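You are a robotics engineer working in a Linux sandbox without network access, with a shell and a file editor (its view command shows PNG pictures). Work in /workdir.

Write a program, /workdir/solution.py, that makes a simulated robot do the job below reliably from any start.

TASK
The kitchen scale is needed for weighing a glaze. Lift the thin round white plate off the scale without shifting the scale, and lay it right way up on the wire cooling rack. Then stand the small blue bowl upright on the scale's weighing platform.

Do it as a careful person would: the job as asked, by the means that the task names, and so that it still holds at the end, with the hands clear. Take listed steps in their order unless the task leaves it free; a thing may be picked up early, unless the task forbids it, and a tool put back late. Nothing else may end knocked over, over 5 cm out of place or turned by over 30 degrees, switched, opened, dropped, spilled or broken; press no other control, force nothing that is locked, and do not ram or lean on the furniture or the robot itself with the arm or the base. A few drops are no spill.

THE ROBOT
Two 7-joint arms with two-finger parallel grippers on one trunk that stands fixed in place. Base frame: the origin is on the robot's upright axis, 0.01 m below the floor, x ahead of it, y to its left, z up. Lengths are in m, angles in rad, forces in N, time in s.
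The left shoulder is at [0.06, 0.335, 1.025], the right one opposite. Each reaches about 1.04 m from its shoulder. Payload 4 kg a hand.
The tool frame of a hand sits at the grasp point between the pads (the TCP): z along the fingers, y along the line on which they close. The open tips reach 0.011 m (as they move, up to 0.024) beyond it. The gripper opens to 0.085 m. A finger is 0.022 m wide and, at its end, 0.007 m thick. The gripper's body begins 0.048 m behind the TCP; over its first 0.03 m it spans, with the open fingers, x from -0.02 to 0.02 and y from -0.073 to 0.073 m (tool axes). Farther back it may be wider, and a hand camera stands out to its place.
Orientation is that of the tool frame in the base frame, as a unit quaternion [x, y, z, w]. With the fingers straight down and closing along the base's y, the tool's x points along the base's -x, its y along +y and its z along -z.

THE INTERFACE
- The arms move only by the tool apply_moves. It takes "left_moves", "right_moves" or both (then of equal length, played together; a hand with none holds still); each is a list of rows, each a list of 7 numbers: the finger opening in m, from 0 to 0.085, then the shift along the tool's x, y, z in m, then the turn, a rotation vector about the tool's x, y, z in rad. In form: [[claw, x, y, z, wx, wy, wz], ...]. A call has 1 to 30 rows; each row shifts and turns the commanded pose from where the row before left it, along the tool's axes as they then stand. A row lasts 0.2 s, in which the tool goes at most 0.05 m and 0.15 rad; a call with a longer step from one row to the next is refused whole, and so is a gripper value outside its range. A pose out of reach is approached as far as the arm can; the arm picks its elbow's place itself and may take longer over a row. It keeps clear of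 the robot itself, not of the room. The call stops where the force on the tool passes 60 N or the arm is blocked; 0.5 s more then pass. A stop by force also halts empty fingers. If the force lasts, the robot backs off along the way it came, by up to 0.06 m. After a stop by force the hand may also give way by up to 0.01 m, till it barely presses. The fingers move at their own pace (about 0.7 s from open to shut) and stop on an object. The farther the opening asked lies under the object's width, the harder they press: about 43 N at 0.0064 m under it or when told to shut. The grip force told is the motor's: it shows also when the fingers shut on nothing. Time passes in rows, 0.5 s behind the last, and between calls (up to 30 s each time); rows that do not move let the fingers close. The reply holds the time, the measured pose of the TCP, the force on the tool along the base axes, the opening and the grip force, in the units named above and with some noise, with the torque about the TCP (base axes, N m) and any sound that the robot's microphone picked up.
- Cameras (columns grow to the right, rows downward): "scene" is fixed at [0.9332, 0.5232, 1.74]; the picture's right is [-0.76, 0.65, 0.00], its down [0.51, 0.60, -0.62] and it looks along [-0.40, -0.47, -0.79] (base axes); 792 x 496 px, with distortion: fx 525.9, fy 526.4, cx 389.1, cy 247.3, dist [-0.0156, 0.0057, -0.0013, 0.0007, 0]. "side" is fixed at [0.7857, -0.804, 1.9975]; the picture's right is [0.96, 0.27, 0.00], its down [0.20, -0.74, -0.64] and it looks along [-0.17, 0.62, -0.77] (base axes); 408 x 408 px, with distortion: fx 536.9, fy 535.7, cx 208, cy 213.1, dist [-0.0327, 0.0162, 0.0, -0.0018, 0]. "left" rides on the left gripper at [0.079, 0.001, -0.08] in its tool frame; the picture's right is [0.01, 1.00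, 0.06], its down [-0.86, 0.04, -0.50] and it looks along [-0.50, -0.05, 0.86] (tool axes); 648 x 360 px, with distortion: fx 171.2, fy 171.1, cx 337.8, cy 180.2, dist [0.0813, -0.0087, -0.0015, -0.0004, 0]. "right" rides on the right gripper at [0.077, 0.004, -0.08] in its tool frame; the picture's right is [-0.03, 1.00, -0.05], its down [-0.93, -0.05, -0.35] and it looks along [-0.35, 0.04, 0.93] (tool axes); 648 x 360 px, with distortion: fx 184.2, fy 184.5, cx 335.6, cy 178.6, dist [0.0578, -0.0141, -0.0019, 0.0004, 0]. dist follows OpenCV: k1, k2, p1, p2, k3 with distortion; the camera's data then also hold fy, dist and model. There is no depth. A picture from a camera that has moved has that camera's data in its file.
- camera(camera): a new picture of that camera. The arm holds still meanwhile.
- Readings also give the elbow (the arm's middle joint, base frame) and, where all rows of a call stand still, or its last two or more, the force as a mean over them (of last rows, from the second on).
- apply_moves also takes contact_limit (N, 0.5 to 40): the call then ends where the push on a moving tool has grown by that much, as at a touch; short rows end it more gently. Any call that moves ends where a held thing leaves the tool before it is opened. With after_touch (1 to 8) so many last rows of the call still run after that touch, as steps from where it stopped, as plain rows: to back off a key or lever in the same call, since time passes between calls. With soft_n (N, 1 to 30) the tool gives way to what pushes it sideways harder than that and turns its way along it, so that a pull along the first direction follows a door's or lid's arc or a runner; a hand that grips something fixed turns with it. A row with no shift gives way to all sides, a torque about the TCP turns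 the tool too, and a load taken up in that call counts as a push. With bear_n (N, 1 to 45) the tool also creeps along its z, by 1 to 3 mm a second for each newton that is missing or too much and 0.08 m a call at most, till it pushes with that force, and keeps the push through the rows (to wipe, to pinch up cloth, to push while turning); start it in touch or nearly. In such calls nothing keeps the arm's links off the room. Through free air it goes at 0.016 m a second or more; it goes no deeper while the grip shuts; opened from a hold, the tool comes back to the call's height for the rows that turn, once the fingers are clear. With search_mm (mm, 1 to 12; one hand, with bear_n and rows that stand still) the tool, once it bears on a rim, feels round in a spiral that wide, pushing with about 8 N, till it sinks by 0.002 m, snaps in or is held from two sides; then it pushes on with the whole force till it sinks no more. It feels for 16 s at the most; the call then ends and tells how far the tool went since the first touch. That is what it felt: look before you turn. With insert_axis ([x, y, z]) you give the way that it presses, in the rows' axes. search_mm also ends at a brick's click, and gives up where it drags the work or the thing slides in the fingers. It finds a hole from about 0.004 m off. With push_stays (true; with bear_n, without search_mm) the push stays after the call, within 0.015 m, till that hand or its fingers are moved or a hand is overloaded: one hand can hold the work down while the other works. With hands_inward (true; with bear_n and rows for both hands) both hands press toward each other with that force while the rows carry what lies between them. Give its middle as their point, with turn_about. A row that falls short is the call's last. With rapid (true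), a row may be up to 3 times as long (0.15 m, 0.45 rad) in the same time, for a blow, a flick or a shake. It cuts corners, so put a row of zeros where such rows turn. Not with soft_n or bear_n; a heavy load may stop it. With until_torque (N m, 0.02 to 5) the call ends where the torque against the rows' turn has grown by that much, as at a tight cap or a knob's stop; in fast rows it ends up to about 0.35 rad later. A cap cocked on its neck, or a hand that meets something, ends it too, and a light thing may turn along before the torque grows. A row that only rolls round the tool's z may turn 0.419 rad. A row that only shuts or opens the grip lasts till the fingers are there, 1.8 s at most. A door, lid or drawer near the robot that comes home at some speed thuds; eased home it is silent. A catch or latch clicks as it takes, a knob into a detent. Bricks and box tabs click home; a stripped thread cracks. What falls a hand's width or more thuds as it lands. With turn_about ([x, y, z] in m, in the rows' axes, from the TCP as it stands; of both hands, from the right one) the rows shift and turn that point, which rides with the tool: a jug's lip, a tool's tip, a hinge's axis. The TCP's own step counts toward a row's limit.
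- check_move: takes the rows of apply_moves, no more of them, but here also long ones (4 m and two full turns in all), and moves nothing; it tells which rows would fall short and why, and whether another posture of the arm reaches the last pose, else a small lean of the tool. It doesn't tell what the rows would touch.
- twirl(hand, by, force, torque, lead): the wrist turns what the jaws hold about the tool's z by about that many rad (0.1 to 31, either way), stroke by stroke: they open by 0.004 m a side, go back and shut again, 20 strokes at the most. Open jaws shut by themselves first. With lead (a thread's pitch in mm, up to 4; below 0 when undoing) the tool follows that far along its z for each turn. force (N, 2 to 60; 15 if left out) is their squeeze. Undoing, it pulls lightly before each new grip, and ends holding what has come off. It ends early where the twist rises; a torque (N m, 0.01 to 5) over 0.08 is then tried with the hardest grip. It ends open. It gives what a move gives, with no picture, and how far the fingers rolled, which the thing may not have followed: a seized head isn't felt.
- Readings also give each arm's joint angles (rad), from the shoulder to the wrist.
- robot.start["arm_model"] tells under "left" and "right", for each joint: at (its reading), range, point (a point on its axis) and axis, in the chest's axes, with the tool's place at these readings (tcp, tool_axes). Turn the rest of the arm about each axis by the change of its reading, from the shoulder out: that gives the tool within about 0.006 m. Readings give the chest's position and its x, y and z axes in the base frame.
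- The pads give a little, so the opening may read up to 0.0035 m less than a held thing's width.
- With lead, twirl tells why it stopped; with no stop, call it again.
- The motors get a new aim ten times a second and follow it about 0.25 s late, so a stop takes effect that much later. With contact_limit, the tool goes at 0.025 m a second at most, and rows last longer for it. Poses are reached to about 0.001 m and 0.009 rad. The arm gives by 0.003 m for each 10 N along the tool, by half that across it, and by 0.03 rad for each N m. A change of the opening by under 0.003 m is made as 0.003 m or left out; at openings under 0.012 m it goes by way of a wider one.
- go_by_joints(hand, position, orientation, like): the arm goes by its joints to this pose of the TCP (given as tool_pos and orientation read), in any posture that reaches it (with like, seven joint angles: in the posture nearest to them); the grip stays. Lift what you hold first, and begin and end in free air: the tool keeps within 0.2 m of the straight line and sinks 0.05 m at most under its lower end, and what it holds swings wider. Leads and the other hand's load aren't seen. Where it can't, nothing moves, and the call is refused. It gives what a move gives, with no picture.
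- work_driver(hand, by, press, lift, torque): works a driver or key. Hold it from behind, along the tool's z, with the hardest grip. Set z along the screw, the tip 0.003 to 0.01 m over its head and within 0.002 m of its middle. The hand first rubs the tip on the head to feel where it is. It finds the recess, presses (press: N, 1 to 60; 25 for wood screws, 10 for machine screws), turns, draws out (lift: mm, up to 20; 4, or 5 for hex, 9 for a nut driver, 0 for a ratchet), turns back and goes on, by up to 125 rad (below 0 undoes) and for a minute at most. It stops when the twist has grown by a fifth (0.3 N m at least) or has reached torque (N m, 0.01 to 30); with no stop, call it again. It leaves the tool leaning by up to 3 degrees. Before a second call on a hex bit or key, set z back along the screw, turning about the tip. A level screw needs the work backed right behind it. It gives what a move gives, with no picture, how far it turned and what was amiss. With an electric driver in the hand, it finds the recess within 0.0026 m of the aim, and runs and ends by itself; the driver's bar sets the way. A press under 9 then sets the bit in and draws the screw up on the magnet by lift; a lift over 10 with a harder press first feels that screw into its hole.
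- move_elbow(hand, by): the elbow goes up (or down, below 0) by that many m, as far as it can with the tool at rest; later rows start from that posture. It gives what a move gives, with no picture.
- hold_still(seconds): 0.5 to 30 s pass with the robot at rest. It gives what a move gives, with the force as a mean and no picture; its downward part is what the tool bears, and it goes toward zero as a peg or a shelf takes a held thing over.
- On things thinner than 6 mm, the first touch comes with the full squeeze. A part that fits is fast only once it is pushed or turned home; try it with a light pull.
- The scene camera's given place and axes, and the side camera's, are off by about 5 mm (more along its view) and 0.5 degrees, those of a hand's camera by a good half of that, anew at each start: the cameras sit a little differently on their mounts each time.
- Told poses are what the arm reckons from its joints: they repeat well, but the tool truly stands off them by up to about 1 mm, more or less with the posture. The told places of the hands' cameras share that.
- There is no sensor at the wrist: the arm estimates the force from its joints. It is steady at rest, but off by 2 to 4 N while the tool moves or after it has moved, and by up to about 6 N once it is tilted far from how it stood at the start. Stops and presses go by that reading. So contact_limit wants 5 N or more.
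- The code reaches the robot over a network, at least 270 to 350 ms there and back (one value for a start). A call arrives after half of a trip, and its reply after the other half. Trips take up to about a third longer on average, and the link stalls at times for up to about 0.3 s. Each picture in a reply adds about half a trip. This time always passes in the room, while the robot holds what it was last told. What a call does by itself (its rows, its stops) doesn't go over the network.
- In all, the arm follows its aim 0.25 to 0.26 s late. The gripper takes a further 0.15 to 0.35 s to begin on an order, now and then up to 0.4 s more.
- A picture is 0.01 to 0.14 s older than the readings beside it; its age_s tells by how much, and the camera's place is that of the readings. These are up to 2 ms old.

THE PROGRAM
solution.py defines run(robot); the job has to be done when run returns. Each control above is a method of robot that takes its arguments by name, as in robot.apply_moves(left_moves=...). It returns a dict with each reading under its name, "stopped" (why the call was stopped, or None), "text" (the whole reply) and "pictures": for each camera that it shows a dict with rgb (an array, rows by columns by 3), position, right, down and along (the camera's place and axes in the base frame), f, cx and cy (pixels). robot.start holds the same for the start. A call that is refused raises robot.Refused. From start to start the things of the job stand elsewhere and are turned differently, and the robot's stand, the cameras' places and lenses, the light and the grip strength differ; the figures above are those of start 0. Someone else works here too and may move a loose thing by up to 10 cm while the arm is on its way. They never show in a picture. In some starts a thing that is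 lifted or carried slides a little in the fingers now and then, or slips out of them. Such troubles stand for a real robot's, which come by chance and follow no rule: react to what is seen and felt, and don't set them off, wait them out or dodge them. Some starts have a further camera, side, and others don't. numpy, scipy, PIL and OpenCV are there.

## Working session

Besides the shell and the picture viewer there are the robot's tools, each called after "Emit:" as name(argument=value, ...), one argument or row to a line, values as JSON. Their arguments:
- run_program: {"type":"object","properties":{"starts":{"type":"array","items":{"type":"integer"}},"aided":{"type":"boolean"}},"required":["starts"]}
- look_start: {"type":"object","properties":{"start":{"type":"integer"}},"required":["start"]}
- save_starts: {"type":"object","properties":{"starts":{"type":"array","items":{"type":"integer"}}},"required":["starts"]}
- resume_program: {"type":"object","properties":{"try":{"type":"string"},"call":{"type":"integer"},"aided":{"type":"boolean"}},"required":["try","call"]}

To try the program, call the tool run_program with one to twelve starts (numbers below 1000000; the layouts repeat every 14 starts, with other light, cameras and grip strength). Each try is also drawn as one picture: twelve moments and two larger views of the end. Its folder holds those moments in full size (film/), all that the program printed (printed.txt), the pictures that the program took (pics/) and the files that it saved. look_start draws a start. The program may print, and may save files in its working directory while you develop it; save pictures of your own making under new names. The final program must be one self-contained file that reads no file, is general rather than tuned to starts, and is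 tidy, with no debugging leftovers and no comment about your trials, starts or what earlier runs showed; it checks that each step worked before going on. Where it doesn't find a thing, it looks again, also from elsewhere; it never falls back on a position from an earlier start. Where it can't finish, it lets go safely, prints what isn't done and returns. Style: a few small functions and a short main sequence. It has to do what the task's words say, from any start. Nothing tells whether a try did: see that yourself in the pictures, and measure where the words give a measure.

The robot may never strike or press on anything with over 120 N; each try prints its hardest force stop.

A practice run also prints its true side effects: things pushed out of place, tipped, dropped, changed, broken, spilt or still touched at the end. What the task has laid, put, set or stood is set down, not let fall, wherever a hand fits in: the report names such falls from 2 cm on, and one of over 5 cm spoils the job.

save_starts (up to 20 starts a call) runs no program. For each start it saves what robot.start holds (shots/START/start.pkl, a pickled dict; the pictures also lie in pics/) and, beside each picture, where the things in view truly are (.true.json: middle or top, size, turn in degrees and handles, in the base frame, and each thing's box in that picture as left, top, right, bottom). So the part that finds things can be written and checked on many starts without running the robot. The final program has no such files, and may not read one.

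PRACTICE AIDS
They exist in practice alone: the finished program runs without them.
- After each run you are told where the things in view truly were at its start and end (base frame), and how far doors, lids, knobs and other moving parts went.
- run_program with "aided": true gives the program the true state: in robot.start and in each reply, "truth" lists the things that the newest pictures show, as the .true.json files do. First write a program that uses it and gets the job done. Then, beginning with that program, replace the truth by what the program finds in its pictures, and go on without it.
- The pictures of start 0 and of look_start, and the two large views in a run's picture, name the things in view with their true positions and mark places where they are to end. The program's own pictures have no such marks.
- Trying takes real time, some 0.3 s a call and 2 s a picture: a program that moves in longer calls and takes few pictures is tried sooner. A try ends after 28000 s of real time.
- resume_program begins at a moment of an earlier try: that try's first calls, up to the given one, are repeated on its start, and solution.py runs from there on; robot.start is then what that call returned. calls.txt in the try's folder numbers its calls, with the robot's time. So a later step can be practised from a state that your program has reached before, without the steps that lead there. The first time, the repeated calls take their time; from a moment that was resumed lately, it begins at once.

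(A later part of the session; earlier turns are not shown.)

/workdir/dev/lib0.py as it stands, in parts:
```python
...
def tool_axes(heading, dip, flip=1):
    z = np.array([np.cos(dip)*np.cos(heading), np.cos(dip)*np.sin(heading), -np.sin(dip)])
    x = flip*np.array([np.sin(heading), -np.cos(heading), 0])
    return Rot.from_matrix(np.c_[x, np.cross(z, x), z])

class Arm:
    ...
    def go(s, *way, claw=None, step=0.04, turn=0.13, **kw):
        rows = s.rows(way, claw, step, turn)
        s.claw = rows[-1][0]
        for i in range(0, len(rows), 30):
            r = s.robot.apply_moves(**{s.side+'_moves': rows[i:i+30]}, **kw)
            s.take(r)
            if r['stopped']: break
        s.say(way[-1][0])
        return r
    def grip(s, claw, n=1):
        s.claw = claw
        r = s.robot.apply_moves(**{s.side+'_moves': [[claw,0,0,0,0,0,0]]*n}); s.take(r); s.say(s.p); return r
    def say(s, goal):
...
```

Emit:
run_program(
  starts=[0],
  aided=true,
)

```text
start 0: the program ran to its end; ended at 32 s after 20 calls; force stops 0; side effects: side plate is still touched; picture: runs/003_start0/film.png
truly, at the start (base frame, m): side plate middle [0.653, 0.036, 0.938], turned 166.0 degrees; cooling rack top [0.664, -0.246, 0.928], turned -178.0 degrees; small bowl middle [0.606, 0.316, 0.946], turned -50.0 degrees; kitchen scale pan top [0.653, 0.036, 0.928], turned 166.0 degrees; kitchen scale tare button middle [0.626, 0.15, 0.929], slid to -0.0 (shut 0.0, open 0.002); kitchen scale middle [0.658, 0.053, 0.919], turned 166.0 degrees; cooling rack middle [0.664, -0.246, 0.919], turned -178.0 degrees
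truly, at the end (base frame, m): side plate middle [0.652, 0.035, 1.075], turned 165.0 degrees; cooling rack top [0.664, -0.246, 0.928], turned -178.0 degrees; small bowl middle [0.606, 0.316, 0.946], turned -50.0 degrees; kitchen scale pan top [0.653, 0.036, 0.928], turned 166.0 degrees; cooling rack middle [0.664, -0.246, 0.919], turned -178.0 degrees; kitchen scale middle [0.658, 0.053, 0.919], turned 166.0 degrees; kitchen scale tare button middle [0.626, 0.15, 0.929], slid to -0.0 (shut 0.0, open 0.002); lid middle [1.01, -0.005, 1.034], turned -110.0 degrees; flour jar middle [1.01, -0.005, 0.974], turned -110.0 degrees
truly, parts that move: kitchen scale tare button slides from 0 (shut) to 2 (open) mm: -0 at the start, -0 to -0 on the way, -0 at the end
en scale [0.658, 0.053, 0.919] 166.0 0 [0.91, 0.928]
    side plate [0.653, 0.036, 0.938] 166.0 0 [0.928, 0.948]
    kitchen scale [0.658, 0.053, 0.919] 166.0 0 [0.91, 0.928]
left 18.9 p [0.5523 0.0608 0.9514] err [0. 0. 0.] F [-0.2, 2.7, -1.8] T [0.04, 0.11, -0.32] w 0.0043 40.2 q [-1.939, -0.578, -2.389, 2.267, -0.082, -0.548, 1.171] None []
    side plate [0.654, 0.036, 0.938] 166.0 0 [0.927, 0.949]
    kitchen scale [0.658, 0.053, 0.919] 166.0 0 [0.91, 0.928]
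    side plate [0.654, 0.036, 0.938] 166.0 0 [0.927, 0.949]
    kitchen scale [0.658, 0.053, 0.919] 166.0 0 [0.91, 0.928]
left 22.5 p [0.5522 0.0605 0.9911] err [-0.0001 -0.0003 -0.0003] F [-1.6, 2.9, -4.9] T [0.19, 0.26, -0.44] w 0.0043 40.8 q [-1.859, -0.478, -2.3, 2.224, -0.08, -0.403, 1.222] None []
    side plate [0.653, 0.036, 0.971] 165.0 5 [0.951, 0.991]
    kitchen scale [0.658, 0.053, 0.919] 166.0 0 [0.91, 0.928]
    side plate [0.653, 0.036, 0.971] 165.0 5 [0.951, 0.991]
    kitchen scale [0.658, 0.053, 0.919] 166.0 0 [0.91, 0.928]
left 26.5 p [0.5515 0.0595 1.0972] err [-0.0007 -0.001   0.0011] F [0.6, 2.1, -4.4] T [0.25, 0.44, -0.4] w 0.0047 40.8 q [-1.503, -0.318, -1.92, 2.049, -0.176, -0.031, 1.4] None []
    side plate [0.653, 0.035, 1.075] 165.0 5 [1.055, 1.096]
    kitchen scale [0.658, 0.053, 0.919] 166.0 0 [0.91, 0.928]
    side plate [0.652, 0.035, 1.075] 165.0 5 [1.055, 1.095]
    kitchen scale [0.658, 0.053, 0.919] 166.0 0 [0.91, 0.928]
    side plate [0.652, 0.035, 1.075] 165.0 5 [1.055, 1.095]
    kitchen scale [0.658, 0.053, 0.919] 166.0 0 [0.91, 0.928]
clock: 31.7
left_tool_pos: [0.5515, 0.0599, 1.0963]
left_orientation: [-0.532, 0.686, -0.391, 0.307]
left_force: [0.6, 2.9, -3.8]
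left_mean force: [0.57, 2.92, -3.88]
left_torque: [0.26, 0.49, -0.49]
left_grip_width: 0.0047
left_gripper_force: 40.5
left_joint angles: [-1.504, -0.319, -1.922, 2.049, -0.176, -0.031, 1.4]
left_elbow: [0.0369, 0.193, 1.422]
right_tool_pos: [0.576, -0.1099, 1.0083]
right_orientation: [0.557, 0.436, 0.557, -0.435]
right_force: [1.1, -0.7, -1.5]
right_mean force: [1.0, -0.61, -1.62]
right_torque: [0.22, -0.3, 0.28]
right_grip_width: 0.085
right_gripper_force: 0.0
right_joint angles: [-0.182, 0.867, 0.0, 1.859, -1.628, 1.543, 2.73]
right_elbow: [0.375, -0.393, 1.297]
chest position: [0.0002, 0.0001, 1.0249]
chest axes: [[1.0, 0.0, -0.0001], [0.0, 1.0, 0.0], [0.0001, 0.0, 1.0]]
    side plate [0.652, 0.035, 1.075] 165.0 5 [1.055, 1.096]
    kitchen scale [0.658, 0.053, 0.919] 166.0 0 [0.91, 0.928]
```

```bash
cd /workdir; head -12 runs/003_start0/printed.txt | cut -c1-260; ls runs/003_start0/pics | grep png | tr '\n' ' '; python3 -c "
import cv2,numpy as np,glob
f=sorted(glob.glob('runs/003_start0/pics/*_right.png'))[1:]
a=[cv2.rotate(cv2.imread(n),cv2.ROTATE_180) for n in f]
a=[cv2.resize(x[60:330,160:480],None,fx=2.4,fy=2.4,interpolation=cv2.INTER_CUBIC) for x in a]
cv2.imwrite('dbg/a.png',np.vstack([np.hstack(a[:2]),np.hstack(a[2:])])[::-1,::-1])"
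```

```text
right 3.3 p [ 0.5002 -0.2504  1.2005] err [ 0.0002 -0.0004  0.0005] F [-0.3, 0.5, -0.7] T [-0.15, -0.02, -0.02] w 0.085 0.1 q [0.354, 0.358, 0.319, 0.929, -0.117, 1.873, 1.485] None []
right 6.8 p [ 0.5766 -0.11    1.009 ] err [ 0.0011 -0.0004  0.001 ] F [0.6, -1.0, -1.7] T [0.18, -0.32, 0.23] w 0.085 0.0 q [-0.182, 0.869, 0.0, 1.859, -1.628, 1.545, 2.731] None []
left 11.6 p [0.4979 0.0748 1.0476] err [ 0.0001  0.0001 -0.0004] F [0.4, 0.5, -1.4] T [0.41, 0.11, -0.19] w 0.0203 0.1 q [-1.396, -0.311, -1.927, 2.274, -0.452, -0.246, 1.609] None []
left 13.1 p [0.5232 0.0684 0.9686] err [ 0.0002 -0.     -0.0005] F [0.8, 0.6, -1.3] T [0.22, 0.06, -0.15] w 0.0203 0.0 q [-1.826, -0.51, -2.318, 2.337, -0.145, -0.538, 1.215] None []
    side plate [0.653, 0.036, 0.938] 166.0 0 [0.928, 0.948]
    kitchen scale [0.658, 0.053, 0.919] 166.0 0 [0.91, 0.928]
left 15.7 p [0.5519 0.0613 0.9514] err [-0.0005  0.0002 -0.0002] F [0.7, 2.0, -1.1] T [-0.06, 0.18, -0.34] w 0.0203 0.0 q [-1.948, -0.574, -2.396, 2.271, -0.075, -0.552, 1.168] None []
    side plate [0.653, 0.036, 0.938] 166.0 0 [0.928, 0.948]
    kitchen scale [0.658, 0.053, 0.919] 166.0 0 [0.91, 0.928]
    side plate [0.653, 0.036, 0.938] 166.0 0 [0.928, 0.948]
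    kitchen scale [0.658, 0.053, 0.919] 166.0 0 [0.91, 0.928]
left 18.9 p [0.5523 0.0608 0.9514] err [0. 0. 0.] F [-0.2, 2.7, -1.8] T [0.04, 0.11, -0.32] w 0.0043 40.2 q [-1.939, -0.578, -2.389, 2.267, -0.082, -0.548, 1.171] None []
000_left.png 000_right.png 000_scene.png 000_side.png 007_left.png 009_left.png 010_right.png 013_left.png 014_right.png 016_left.png 017_right.png 020_left.png 021_right.png 022_scene.png 024_side.png 
```

View /workdir/dbg/a.png

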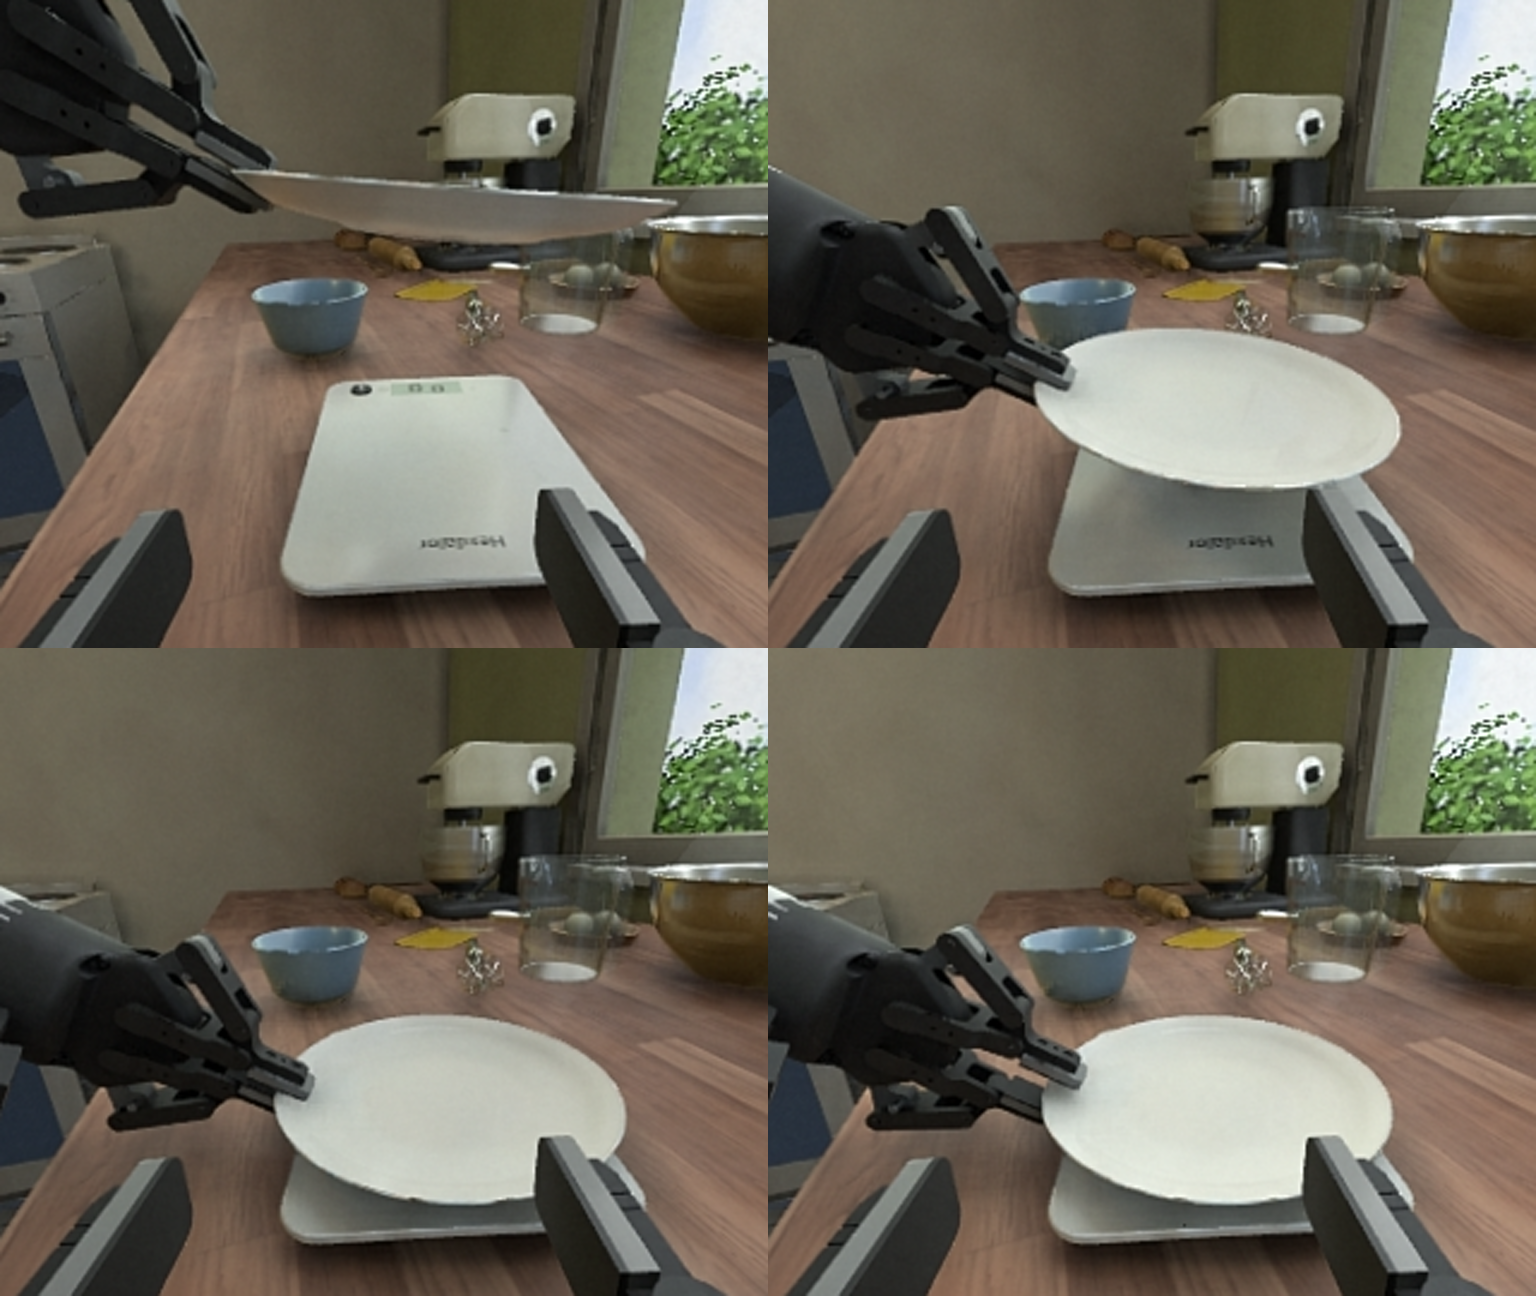

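```bash
cd /workdir; cat > dev/spy.py <<'EOF'

class Spy:
    """Development wrapper: logs calls and true changes, saves pictures with readings and truth."""
    def __init__(s, robot):
        import pickle
        s.r = robot; s.start = robot.start; s.Refused = robot.Refused
        s.truth = {}; s.n = 0; s.read = robot.start
        s.note('start', {}, robot.start)
    def note(s, name, kw, r):
        import pickle
        if 'left_tool_pos' in r: s.read = r
        for side in ('left', 'right'):
            if side+'_moves' in kw and name == 'apply_moves' or kw.get('hand') == side:
                print(f"#{s.n} {side[0]} t={r['clock']} p={r[side+'_tool_pos']} F={r[side+'_force']} w={r[side+'_grip_width']} q={[round(a,1) for a in r[side+'_joint angles']]}", r['stopped'] or '')
        known = ('clock','left','right','chest','taken','every row')
        extra = [l for l in r['text'].split('\n') if not l.startswith(known) or 'short' in l]
        if extra: print('   TEXT', extra)
        for t in r.get('truth', []):
            if 'centre' not in t: continue
            now = t['centre']+[t.get('yaw', 0), t.get('tilt', 0)]
            old = s.truth.get(t['name'])
            if old and 'button' not in t['name']:
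                was = old['centre']+[old.get('yaw', 0), old.get('tilt', 0)]
                if max(abs(a-b)/k for a, b, k in zip(now, was, (.0015, .0015, .0015, 1.5, .5))) > 1:
                    print('      true', t['name'], now, t.get('foot_top_z'))
                    s.truth[t['name']] = t
            else: s.truth[t['name']] = t
        if r['pictures']:
            keep = {k: v for k, v in s.read.items() if k not in ('pictures', 'truth', 'text')}
            pics = {c: {k: v for k, v in p.items() if k != 'rgb'} | {'png': cv2.imencode('.png', p['rgb'])[1]} for c, p in r['pictures'].items()}
            pickle.dump({'read': keep, 'pictures': pics, 'truth': r.get('truth')}, open(f'rec_{s.n:03d}.pkl', 'wb'))
    def __getattr__(s, name):
        def call(**kw):
            s.n += 1
            r = getattr(s.r, name)(**kw)
            s.note(name, kw, r)
            return r
        return call
EOF
sed -i 's/^        s.say(way\[-1\]\[0\])/        if np.linalg.norm(s.p-way[-1][0])>0.004: print("   SHORT", s.p-way[-1][0])/; s/ s.say(s.p);//' dev/lib0.py
cat > dev/aided.py <<'EOF'

UP=np.array([0,0,1.])
def wrap(a): return (a+np.pi)%(2*np.pi)-np.pi
def rim(robot,name):
    t=robot.truth[name]; c=np.array(t['centre']); c[2]+=t['size'][2]/2; return c
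def snap(robot,*cams):
    for c in cams:
        if c in robot.start['pictures']: robot.camera(camera=c)
def run(robot):
    robot=Spy(robot)
    L, R = Arm(robot,'left'), Arm(robot,'right')
    down=tool_axes(0,np.pi/2,-1)
    k=np.array(robot.truth['cooling rack']['centre']) if 'cooling rack' in robot.truth else np.array([0.7,-0.3,0.91])
    c=rim(robot,'side plate')
    R.go(([k[0]-0.08,k[1]+0.02,c[2]+0.27],tool_axes(0,np.radians(75),-1)))
    snap(robot,'right')
    for attempt in range(3):
        c=rim(robot,'side plate')
        h=wrap(np.radians(robot.truth['kitchen scale']['yaw']+180)) if 'kitchen scale' in robot.truth else 0
        u=np.array([np.cos(h),np.sin(h),0])
        dip=32 if attempt==0 else 37
        Q=tool_axes(h,np.radians(dip))
        L.go((c-0.13*u+0.12*UP,Q),claw=0.022); snap(robot,'left')
        c=rim(robot,'side plate')
        L.go((c-0.135*u+0.03*UP,Q)); snap(robot,'left')
        if np.linalg.norm(c-rim(robot,'side plate'))>0.005: print('MOVED'); continue
        tcp=c-0.1*u-0.002*UP+Q.apply([0,-0.007,-0.005])
        L.go((tcp-0.03*u,Q),(tcp,Q),contact_limit=6)
        r=L.grip(0,2)
        r=L.go((L.p+0.03*UP,tool_axes(h,np.radians(28))),step=0.008)
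        snap(robot,'left')
        if r['stopped'] or r['left_grip_width']<0.002: print('LOST'); L.go((L.p-0.04*u+0.05*UP,None),claw=0.022); continue
        k=np.array(robot.truth['cooling rack']['centre'])
        h2=np.radians(-30); u2=np.array([np.cos(h2),np.sin(h2),0])
        p=k-0.1*u2; p[2]=k[2]+0.009+0.025+0.03
        r=L.go((p,tool_axes(h2,np.radians(28))),step=0.02)
        snap(robot,'left','right','scene','side')
        if r['stopped'] or r['left_grip_width']<0.002: print('LOST'); L.go((L.p-0.04*u+0.05*UP,None),claw=0.022); continue
        k=np.array(robot.truth['cooling rack']['centre']); p[:2]=(k-0.1*u2)[:2]
        L.go((p,tool_axes(h2,np.radians(35))),step=0.02)
        L.go((p-0.04*UP,None),step=0.002,contact_limit=9)
        L.grip(0.014,2)
        L.go((L.p-0.04*u2+0.004*UP,None),step=0.008)
        L.go((L.p+0.12*UP,None)); snap(robot,'left','right','scene','side')
        break
    for attempt in range(3):
        b=rim(robot,'small bowl'); h=np.arctan2(b[1]-0.335,b[0]-0.06); u=np.array([np.cos(h),np.sin(h),0])
        Q=tool_axes(h,np.radians(75))
        L.go((L.p*[1,1,0]+(b[2]+0.15)*UP,None),(b-0.09*u+0.15*UP,Q),claw=0.035); snap(robot,'left')
        if attempt==0:
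            s=np.array(robot.truth['kitchen scale']['centre'])
            R.go((s+[-0.05,-0.25,0.2],Rot.from_rotvec([0.5,0,0])*tool_axes(0,np.radians(80),-1))); snap(robot,'right','scene','side')
        b=rim(robot,'small bowl')
        L.go((b-0.075*u+0.06*UP,Q)); snap(robot,'left')
        if np.linalg.norm(b-rim(robot,'small bowl'))>0.005: print('MOVED'); continue
        tcp=b-0.062*u+Q.apply([0,0,0.003])
        L.go((tcp,Q),contact_limit=6)
        L.grip(0,2)
        r=L.go((L.p+0.045*UP,None),step=0.01); snap(robot,'left')
        if r['stopped'] or r['left_grip_width']<0.002: print('LOST'); L.grip(0.035); continue
        t=robot.truth['kitchen scale']; a=np.radians(t['yaw']); s=np.array(t['centre'])+0.018*np.array([-np.sin(a),np.cos(a),0.5])
        h2=np.arctan2(s[1]-0.335,s[0]-0.06); u2=np.array([np.cos(h2),np.sin(h2),0])
        p=s-0.061*u2; p[2]=s[2]+0.07+0.027
        r=L.go((p,tool_axes(h2,np.radians(75))),step=0.02)
        snap(robot,'left','right','scene','side')
        if r['stopped'] or r['left_grip_width']<0.002: print('LOST'); L.grip(0.035); continue
        L.go((p-0.04*UP,None),step=0.002,contact_limit=6)
        L.grip(0.03,2)
        L.go((L.p+L.R.apply([0,0,-0.14]),None),step=0.02); snap(robot,'left','right','scene','side')
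        break
EOF
cat dev/lib0.py dev/spy.py dev/aided.py > solution.py
```

```text
(no output)
```

Emit:
run_program(
  starts=[0,1],
  aided=true,
)

```text
start 0: the program ran to its end; ended at 74 s after 48 calls; force stops 0; side effects: none; picture: runs/004_start0/film.png
truly, at the start (base frame, m): side plate middle [0.653, 0.036, 0.938], turned 166.0 degrees; cooling rack top [0.664, -0.246, 0.928], turned -178.0 degrees; small bowl middle [0.606, 0.316, 0.946], turned -50.0 degrees; kitchen scale pan top [0.653, 0.036, 0.928], turned 166.0 degrees; kitchen scale tare button middle [0.626, 0.15, 0.929], slid to -0.0 (shut 0.0, open 0.002); kitchen scale middle [0.658, 0.053, 0.919], turned 166.0 degrees; cooling rack middle [0.664, -0.246, 0.919], turned -178.0 degrees
truly, at the end (base frame, m): side plate middle [0.655, -0.24, 0.938], turned 149.0 degrees; cooling rack top [0.663, -0.246, 0.928], turned -178.0 degrees; small bowl middle [0.653, 0.037, 0.964], turned -72.0 degrees; kitchen scale pan top [0.653, 0.036, 0.928], turned 166.0 degrees; cooling rack middle [0.663, -0.246, 0.919], turned -178.0 degrees; kitchen scale tare button middle [0.626, 0.15, 0.929], slid to -0.0 (shut 0.0, open 0.002); kitchen scale middle [0.658, 0.053, 0.919], turned 166.0 degrees; measuring jug middle [0.923, 0.286, 0.982], turned -92.0 degrees; whisk middle [0.826, 0.345, 0.936], turned -114.0 degrees
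truly, parts that move: kitchen scale tare button slides from 0 (shut) to 2 (open) mm: -0 at the start, -0 to -0 on the way, -0 at the end
  TEXT ["stopped in row 21 (left hand): the force on the tool changed by as much as was asked; the commanded pose now lies on the row's line, as far along as the tool got"]
      true side plate [0.667, -0.247, 0.938, 149.0, 0] [0.928, 0.948]
   SHORT [0.00040254 0.0002     0.009     ]
#18 l t=34.2 p=[0.5771, -0.1966, 0.9531] F=[0.6, -0.4, 2.0] w=0.0137 q=[0.7, 0.8, -0.4, 1.6, 1.9, 0.6, -0.4] 
#19 l t=36.2 p=[0.5428, -0.1761, 0.9557] F=[0.7, 2.6, -0.9] w=0.014 q=[0.7, 0.7, -0.5, 1.8, 2.0, 0.6, -0.5] 
      true side plate [0.655, -0.24, 0.938, 149.0, 0] [0.928, 0.948]
#20 l t=37.7 p=[0.5422, -0.1759, 1.0756] F=[1.1, 0.4, -0.5] w=0.014 q=[0.6, 0.5, -0.5, 1.6, 1.4, 0.6, 0.0] 
#25 l t=43.6 p=[0.5153, 0.3196, 1.1325] F=[-0.2, 0.1, -0.1] w=0.0347 q=[-0.5, 0.2, -0.7, 1.4, 0.2, 1.3, 1.5] 
#27 r t=45.8 p=[0.6078, -0.1972, 1.12] F=[-0.5, -0.1, 1.5] w=0.085 q=[0.1, 0.4, 0.2, 1.2, -0.6, 1.4, 1.7] 
#31 l t=48.7 p=[0.5306, 0.3173, 1.0425] F=[-0.1, 0.7, 1.4] w=0.0347 q=[-0.5, 0.3, -0.7, 1.6, 0.3, 1.0, 1.4] 
#33 l t=52.6 p=[0.5448, 0.319, 0.9792] F=[0.2, -0.5, -0.7] w=0.0347 q=[-0.5, 0.4, -0.7, 1.7, 0.3, 0.9, 1.3] 
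#34 l t=54.4 p=[0.5451, 0.319, 0.98] F=[0.5, -0.2, 1.2] w=0.0039 q=[-0.5, 0.4, -0.7, 1.7, 0.3, 0.9, 1.3] 
      true small bowl [0.605, 0.319, 0.947, -47.0, 1] [0.909, 0.985]
#35 l t=56.4 p=[0.5445, 0.3192, 1.0248] F=[-0.4, 1.0, -4.0] w=0.0039 q=[-0.5, 0.3, -0.7, 1.6, 0.3, 1.0, 1.3] 
      true small bowl [0.604, 0.319, 0.991, -47.0, 1] [0.952, 1.029]
#37 l t=60.6 p=[0.5992, 0.062, 1.025] F=[0.1, 0.1, -3.4] w=0.0039 q=[0.1, 0.6, -0.7, 1.2, 0.5, 1.2, 1.3] 
      true small bowl [0.653, 0.036, 0.992, -72.0, 1] [0.953, 1.03]
#42 l t=67.2 p=[0.5993, 0.063, 0.9982] F=[-0.6, 2.1, -1.3] w=0.0039 q=[0.1, 0.6, -0.7, 1.3, 0.5, 1.1, 1.2] stopped in row 18 (left hand): the force on the tool changed by as much as was asked; the commanded pose now lies on the row's line, as far along as the tool got
   TEXT ["stopped in row 18 (left hand): the force on the tool changed by as much as was asked; the commanded pose now lies on the row's line, as far along as the tool got"]
      true small bowl [0.654, 0.038, 0.965, -72.0, 1] [0.927, 1.003]
   SHORT [ 1.17331403e-04 -8.48714139e-06  1.32000000e-02]
#43 l t=69.0 p=[0.5993, 0.063, 0.9983] F=[-0.2, 2.0, -1.2] w=0.03 q=[0.1, 0.6, -0.7, 1.3, 0.5, 1.1, 1.2] 
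      true small bowl [0.653, 0.037, 0.964, -72.0, 0] [0.928, 1.001]
#44 l t=71.6 p=[0.5664, 0.0793, 1.1332] F=[-0.3, -0.2, -0.2] w=0.03 q=[0.1, 0.5, -0.8, 1.1, 0.4, 1.4, 1.3]

start 1: the program ran to its end; ended at 75 s after 48 calls; force stops 0; side effects: none; picture: runs/004_start1/film.png
truly, at the start (base frame, m): side plate middle [0.726, 0.025, 0.919], turned -169.0 degrees; cooling rack top [0.675, -0.315, 0.909], turned -40.0 degrees; small bowl middle [0.61, 0.307, 0.928], turned 170.0 degrees; kitchen scale pan top [0.726, 0.025, 0.909], turned -169.0 degrees; kitchen scale tare button middle [0.652, 0.116, 0.91], slid to -0.0 (shut 0.0, open 0.002)
truly, at the end (base frame, m): side plate middle [0.665, -0.314, 0.919], turned 160.0 degrees; cooling rack top [0.675, -0.315, 0.909], turned -40.0 degrees; small bowl middle [0.723, 0.024, 0.946], turned 144.0 degrees; kitchen scale pan top [0.726, 0.025, 0.909], turned -169.0 degrees; kitchen scale tare button middle [0.652, 0.116, 0.91], slid to -0.0 (shut 0.0, open 0.002); cooling rack middle [0.675, -0.315, 0.9], turned -40.0 degrees; kitchen scale middle [0.723, 0.043, 0.9], turned -169.0 degrees; whisk middle [0.864, 0.29, 0.918], turned -140.0 degrees
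truly, parts that move: kitchen scale tare button slides from 0 (shut) to 2 (open) mm: -0 at the start, -0 to -0 on the way, -0 at the end
now lies on the row's line, as far along as the tool got
   TEXT ["stopped in row 20 (left hand): the force on the tool changed by as much as was asked; the commanded pose now lies on the row's line, as far along as the tool got"]
      true side plate [0.676, -0.321, 0.919, 160.0, 0] [0.909, 0.93]
   SHORT [-9.74596216e-05 -1.10000000e-03  9.80000000e-03]
#18 l t=33.0 p=[0.5887, -0.266, 0.9347] F=[-0.9, -0.4, -0.2] w=0.0136 q=[1.1, 0.8, 0.3, 1.4, 1.4, 0.2, -0.2] 
#19 l t=35.0 p=[0.5542, -0.2464, 0.9368] F=[-0.5, 1.3, -1.7] w=0.014 q=[1.3, 0.8, 0.4, 1.5, 1.6, 0.2, -0.5] 
      true side plate [0.665, -0.314, 0.919, 160.0, 0] [0.909, 0.93]
#20 l t=36.8 p=[0.5544, -0.2461, 1.0573] F=[0.1, 0.6, -2.1] w=0.014 q=[0.9, 0.6, -0.1, 1.4, 1.2, 0.5, 0.2] 
#25 l t=43.8 p=[0.5209, 0.3094, 1.1145] F=[0.2, 0.8, -1.0] w=0.0348 q=[-0.2, 0.2, -0.3, 1.5, 0.1, 1.2, 1.5] 
#27 r t=46.1 p=[0.6731, -0.2066, 1.1] F=[-0.7, -1.6, 0.5] w=0.0853 q=[0.0, 0.6, 0.1, 1.0, -0.6, 1.4, 1.6] 
#31 l t=49.9 p=[0.5347, 0.3127, 1.0257] F=[-0.5, 0.8, -0.1] w=0.0348 q=[-0.2, 0.3, -0.3, 1.7, 0.1, 1.0, 1.5] 
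#33 l t=54.0 p=[0.5485, 0.3102, 0.9609] F=[1.0, 1.4, 0.5] w=0.0348 q=[-0.1, 0.4, -0.3, 1.8, 0.1, 0.8, 1.5] 
#34 l t=55.9 p=[0.5489, 0.3104, 0.9616] F=[0.9, 2.8, 3.3] w=0.0052 q=[-0.2, 0.4, -0.3, 1.8, 0.1, 0.8, 1.5] 
      true small bowl [0.607, 0.305, 0.928, 167.0, 0] [0.891, 0.965]
#35 l t=57.8 p=[0.5486, 0.3103, 1.0066] F=[-0.2, 0.5, -3.5] w=0.0052 q=[-0.2, 0.3, -0.3, 1.7, 0.1, 0.9, 1.5] 
      true small bowl [0.607, 0.305, 0.971, 166.0, 1] [0.933, 1.01]
#37 l t=62.2 p=[0.6705, 0.0507, 1.0049] F=[0.9, 1.6, -4.1] w=0.0052 q=[0.3, 0.8, -0.3, 0.9, 0.3, 1.2, 1.4] 
      true small bowl [0.723, 0.024, 0.97, 144.0, 1] [0.931, 1.009]
#42 l t=68.6 p=[0.6715, 0.0511, 0.9797] F=[0.4, 0.7, -1.7] w=0.0052 q=[0.3, 0.8, -0.3, 1.0, 0.3, 1.1, 1.4] stopped in row 17 (left hand): the force on the tool changed by as much as was asked; the commanded pose now lies on the row's line, as far along as the tool got
   TEXT ["stopped in row 17 (left hand): the force on the tool changed by as much as was asked; the commanded pose now lies on the row's line, as far along as the tool got"]
      true small bowl [0.723, 0.024, 0.946, 144.0, 0] [0.909, 0.983]
   SHORT [3.84953324e-04 6.42074408e-05 1.37000000e-02]
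#43 l t=70.4 p=[0.6716, 0.0511, 0.9795] F=[0.3, 1.5, -1.0] w=0.03 q=[0.3, 0.8, -0.3, 1.0, 0.3, 1.1, 1.4] 
#44 l t=72.8 p=[0.6378, 0.0656, 1.1144] F=[1.4, 0.9, -1.0] w=0.03 q=[0.3, 0.6, -0.4, 0.8, 0.2, 1.5, 1.5]
```

```bash
cd /workdir; python3 - <<'EOF'
s=open('dev/aided.py').read()
s=s.replace("L.grip(0.014,2)","L.grip(0.016,2)").replace("L.go((L.p-0.04*u2+0.004*UP,None),step=0.008)","L.go((L.p-0.04*u2+0.016*UP,None),step=0.008)")
open('dev/aided.py','w').write(s)
s=open('dev/spy.py').read()
s='''
_log = None
def print(*a):
    global _log
    _log = _log or open('log.txt', 'w')
    _log.write(' '.join(map(str, a))+'\\n'); _log.flush()
'''+s.replace("known = ('clock',","known = ('stopped','clock',").replace("r['stopped'] or '')","(r['stopped'] or '').replace(\"the force on the tool changed by as much as was asked; the commanded pose now lies on the row's line, as far along as the tool got\", 'TOUCH'))")
open('dev/spy.py','w').write(s)
EOF
cat dev/lib0.py dev/spy.py dev/aided.py > solution.py; ls runs/004_start0; head -24 runs/004_start0/printed.txt | cut -c1-170
```

```text
calls.txt
film
film.png
pics
printed.txt
rec_000.pkl
rec_002.pkl
rec_004.pkl
rec_006.pkl
rec_010.pkl
rec_012.pkl
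rec_013.pkl
rec_014.pkl
rec_015.pkl
rec_021.pkl
rec_022.pkl
rec_023.pkl
rec_024.pkl
rec_026.pkl
rec_028.pkl
rec_029.pkl
rec_030.pkl
rec_032.pkl
rec_036.pkl
rec_038.pkl
rec_039.pkl
rec_040.pkl
rec_041.pkl
rec_045.pkl
rec_046.pkl
rec_047.pkl
rec_048.pkl
solution.py
#1 r t=3.4 p=[0.584, -0.2261, 1.2177] F=[-0.1, 0.7, 0.6] w=0.085 q=[0.4, 0.4, 0.3, 0.9, -0.1, 1.6, 1.4] 
#3 l t=9.2 p=[0.5262, 0.0675, 1.0669] F=[2.8, 2.6, -0.5] w=0.0222 q=[0.4, 0.2, -0.4, 2.2, 1.8, 0.5, -0.5] 
#5 l t=11.9 p=[0.5228, 0.0696, 0.9791] F=[0.9, 0.2, 0.7] w=0.0222 q=[0.4, 0.4, -0.5, 2.3, 2.2, 0.8, -1.0] 
#7 l t=16.1 p=[0.5545, 0.0588, 0.9547] F=[1.1, 1.4, -0.6] w=0.0222 q=[0.4, 0.5, -0.5, 2.2, 2.3, 0.8, -1.0] 
#8 l t=18.1 p=[0.5545, 0.059, 0.9543] F=[0.5, 1.4, -0.1] w=0.0043 q=[0.4, 0.5, -0.5, 2.2, 2.3, 0.8, -1.0] 
      true side plate [0.655, 0.035, 0.939, 166.0, 1] [0.926, 0.952]
#9 l t=20.5 p=[0.5556, 0.059, 0.9843] F=[0.1, 3.5, -3.7] w=0.0047 q=[0.4, 0.5, -0.5, 2.2, 2.3, 0.8, -1.0] 
      true side plate [0.657, 0.035, 0.967, 165.0, 3] [0.95, 0.984]
#11 l t=24.4 p=[0.5766, -0.1956, 0.983] F=[1.0, 1.5, -4.9] w=0.0047 q=[0.6, 0.7, -0.5, 1.7, 2.1, 0.7, -0.6] 
      true side plate [0.667, -0.247, 0.966, 149.0, 3] [0.949, 0.983]
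#16 l t=27.6 p=[0.5773, -0.1957, 0.983] F=[1.8, 2.9, -4.4] w=0.0047 q=[0.6, 0.7, -0.5, 1.6, 1.8, 0.6, -0.3] 
      true side plate [0.665, -0.246, 0.954, 149.0, 10] [0.926, 0.982]
#17 l t=32.6 p=[0.5778, -0.1958, 0.952] F=[1.4, 0.7, -0.8] w=0.0043 q=[0.7, 0.8, -0.4, 1.6, 2.0, 0.6, -0.5] stopped in row 21 (left hand): the force on the tool changed b
   TEXT ["stopped in row 21 (left hand): the force on the tool changed by as much as was asked; the commanded pose now lies on the row's line, as far along as the tool go
      true side plate [0.667, -0.247, 0.938, 149.0, 0] [0.928, 0.948]
   SHORT [0.00040254 0.0002     0.009     ]
#18 l t=34.2 p=[0.5771, -0.1966, 0.9531] F=[0.6, -0.4, 2.0] w=0.0137 q=[0.7, 0.8, -0.4, 1.6, 1.9, 0.6, -0.4] 
#19 l t=36.2 p=[0.5428, -0.1761, 0.9557] F=[0.7, 2.6, -0.9] w=0.014 q=[0.7, 0.7, -0.5, 1.8, 2.0, 0.6, -0.5] 
      true side plate [0.655, -0.24, 0.938, 149.0, 0] [0.928, 0.948]
#20 l t=37.7 p=[0.5422, -0.1759, 1.0756] F=[1.1, 0.4, -0.5] w=0.014 q=[0.6, 0.5, -0.5, 1.6, 1.4, 0.6, 0.0] 
#25 l t=43.6 p=[0.5153, 0.3196, 1.1325] F=[-0.2, 0.1, -0.1] w=0.0347 q=[-0.5, 0.2, -0.7, 1.4, 0.2, 1.3, 1.5] 
#27 r t=45.8 p=[0.6078, -0.1972, 1.12] F=[-0.5, -0.1, 1.5] w=0.085 q=[0.1, 0.4, 0.2, 1.2, -0.6, 1.4, 1.7] 
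#31 l t=48.7 p=[0.5306, 0.3173, 1.0425] F=[-0.1, 0.7, 1.4] w=0.0347 q=[-0.5, 0.3, -0.7, 1.6, 0.3, 1.0, 1.4] 
#33 l t=52.6 p=[0.5448, 0.319, 0.9792] F=[0.2, -0.5, -0.7] w=0.0347 q=[-0.5, 0.4, -0.7, 1.7, 0.3, 0.9, 1.3] 
```

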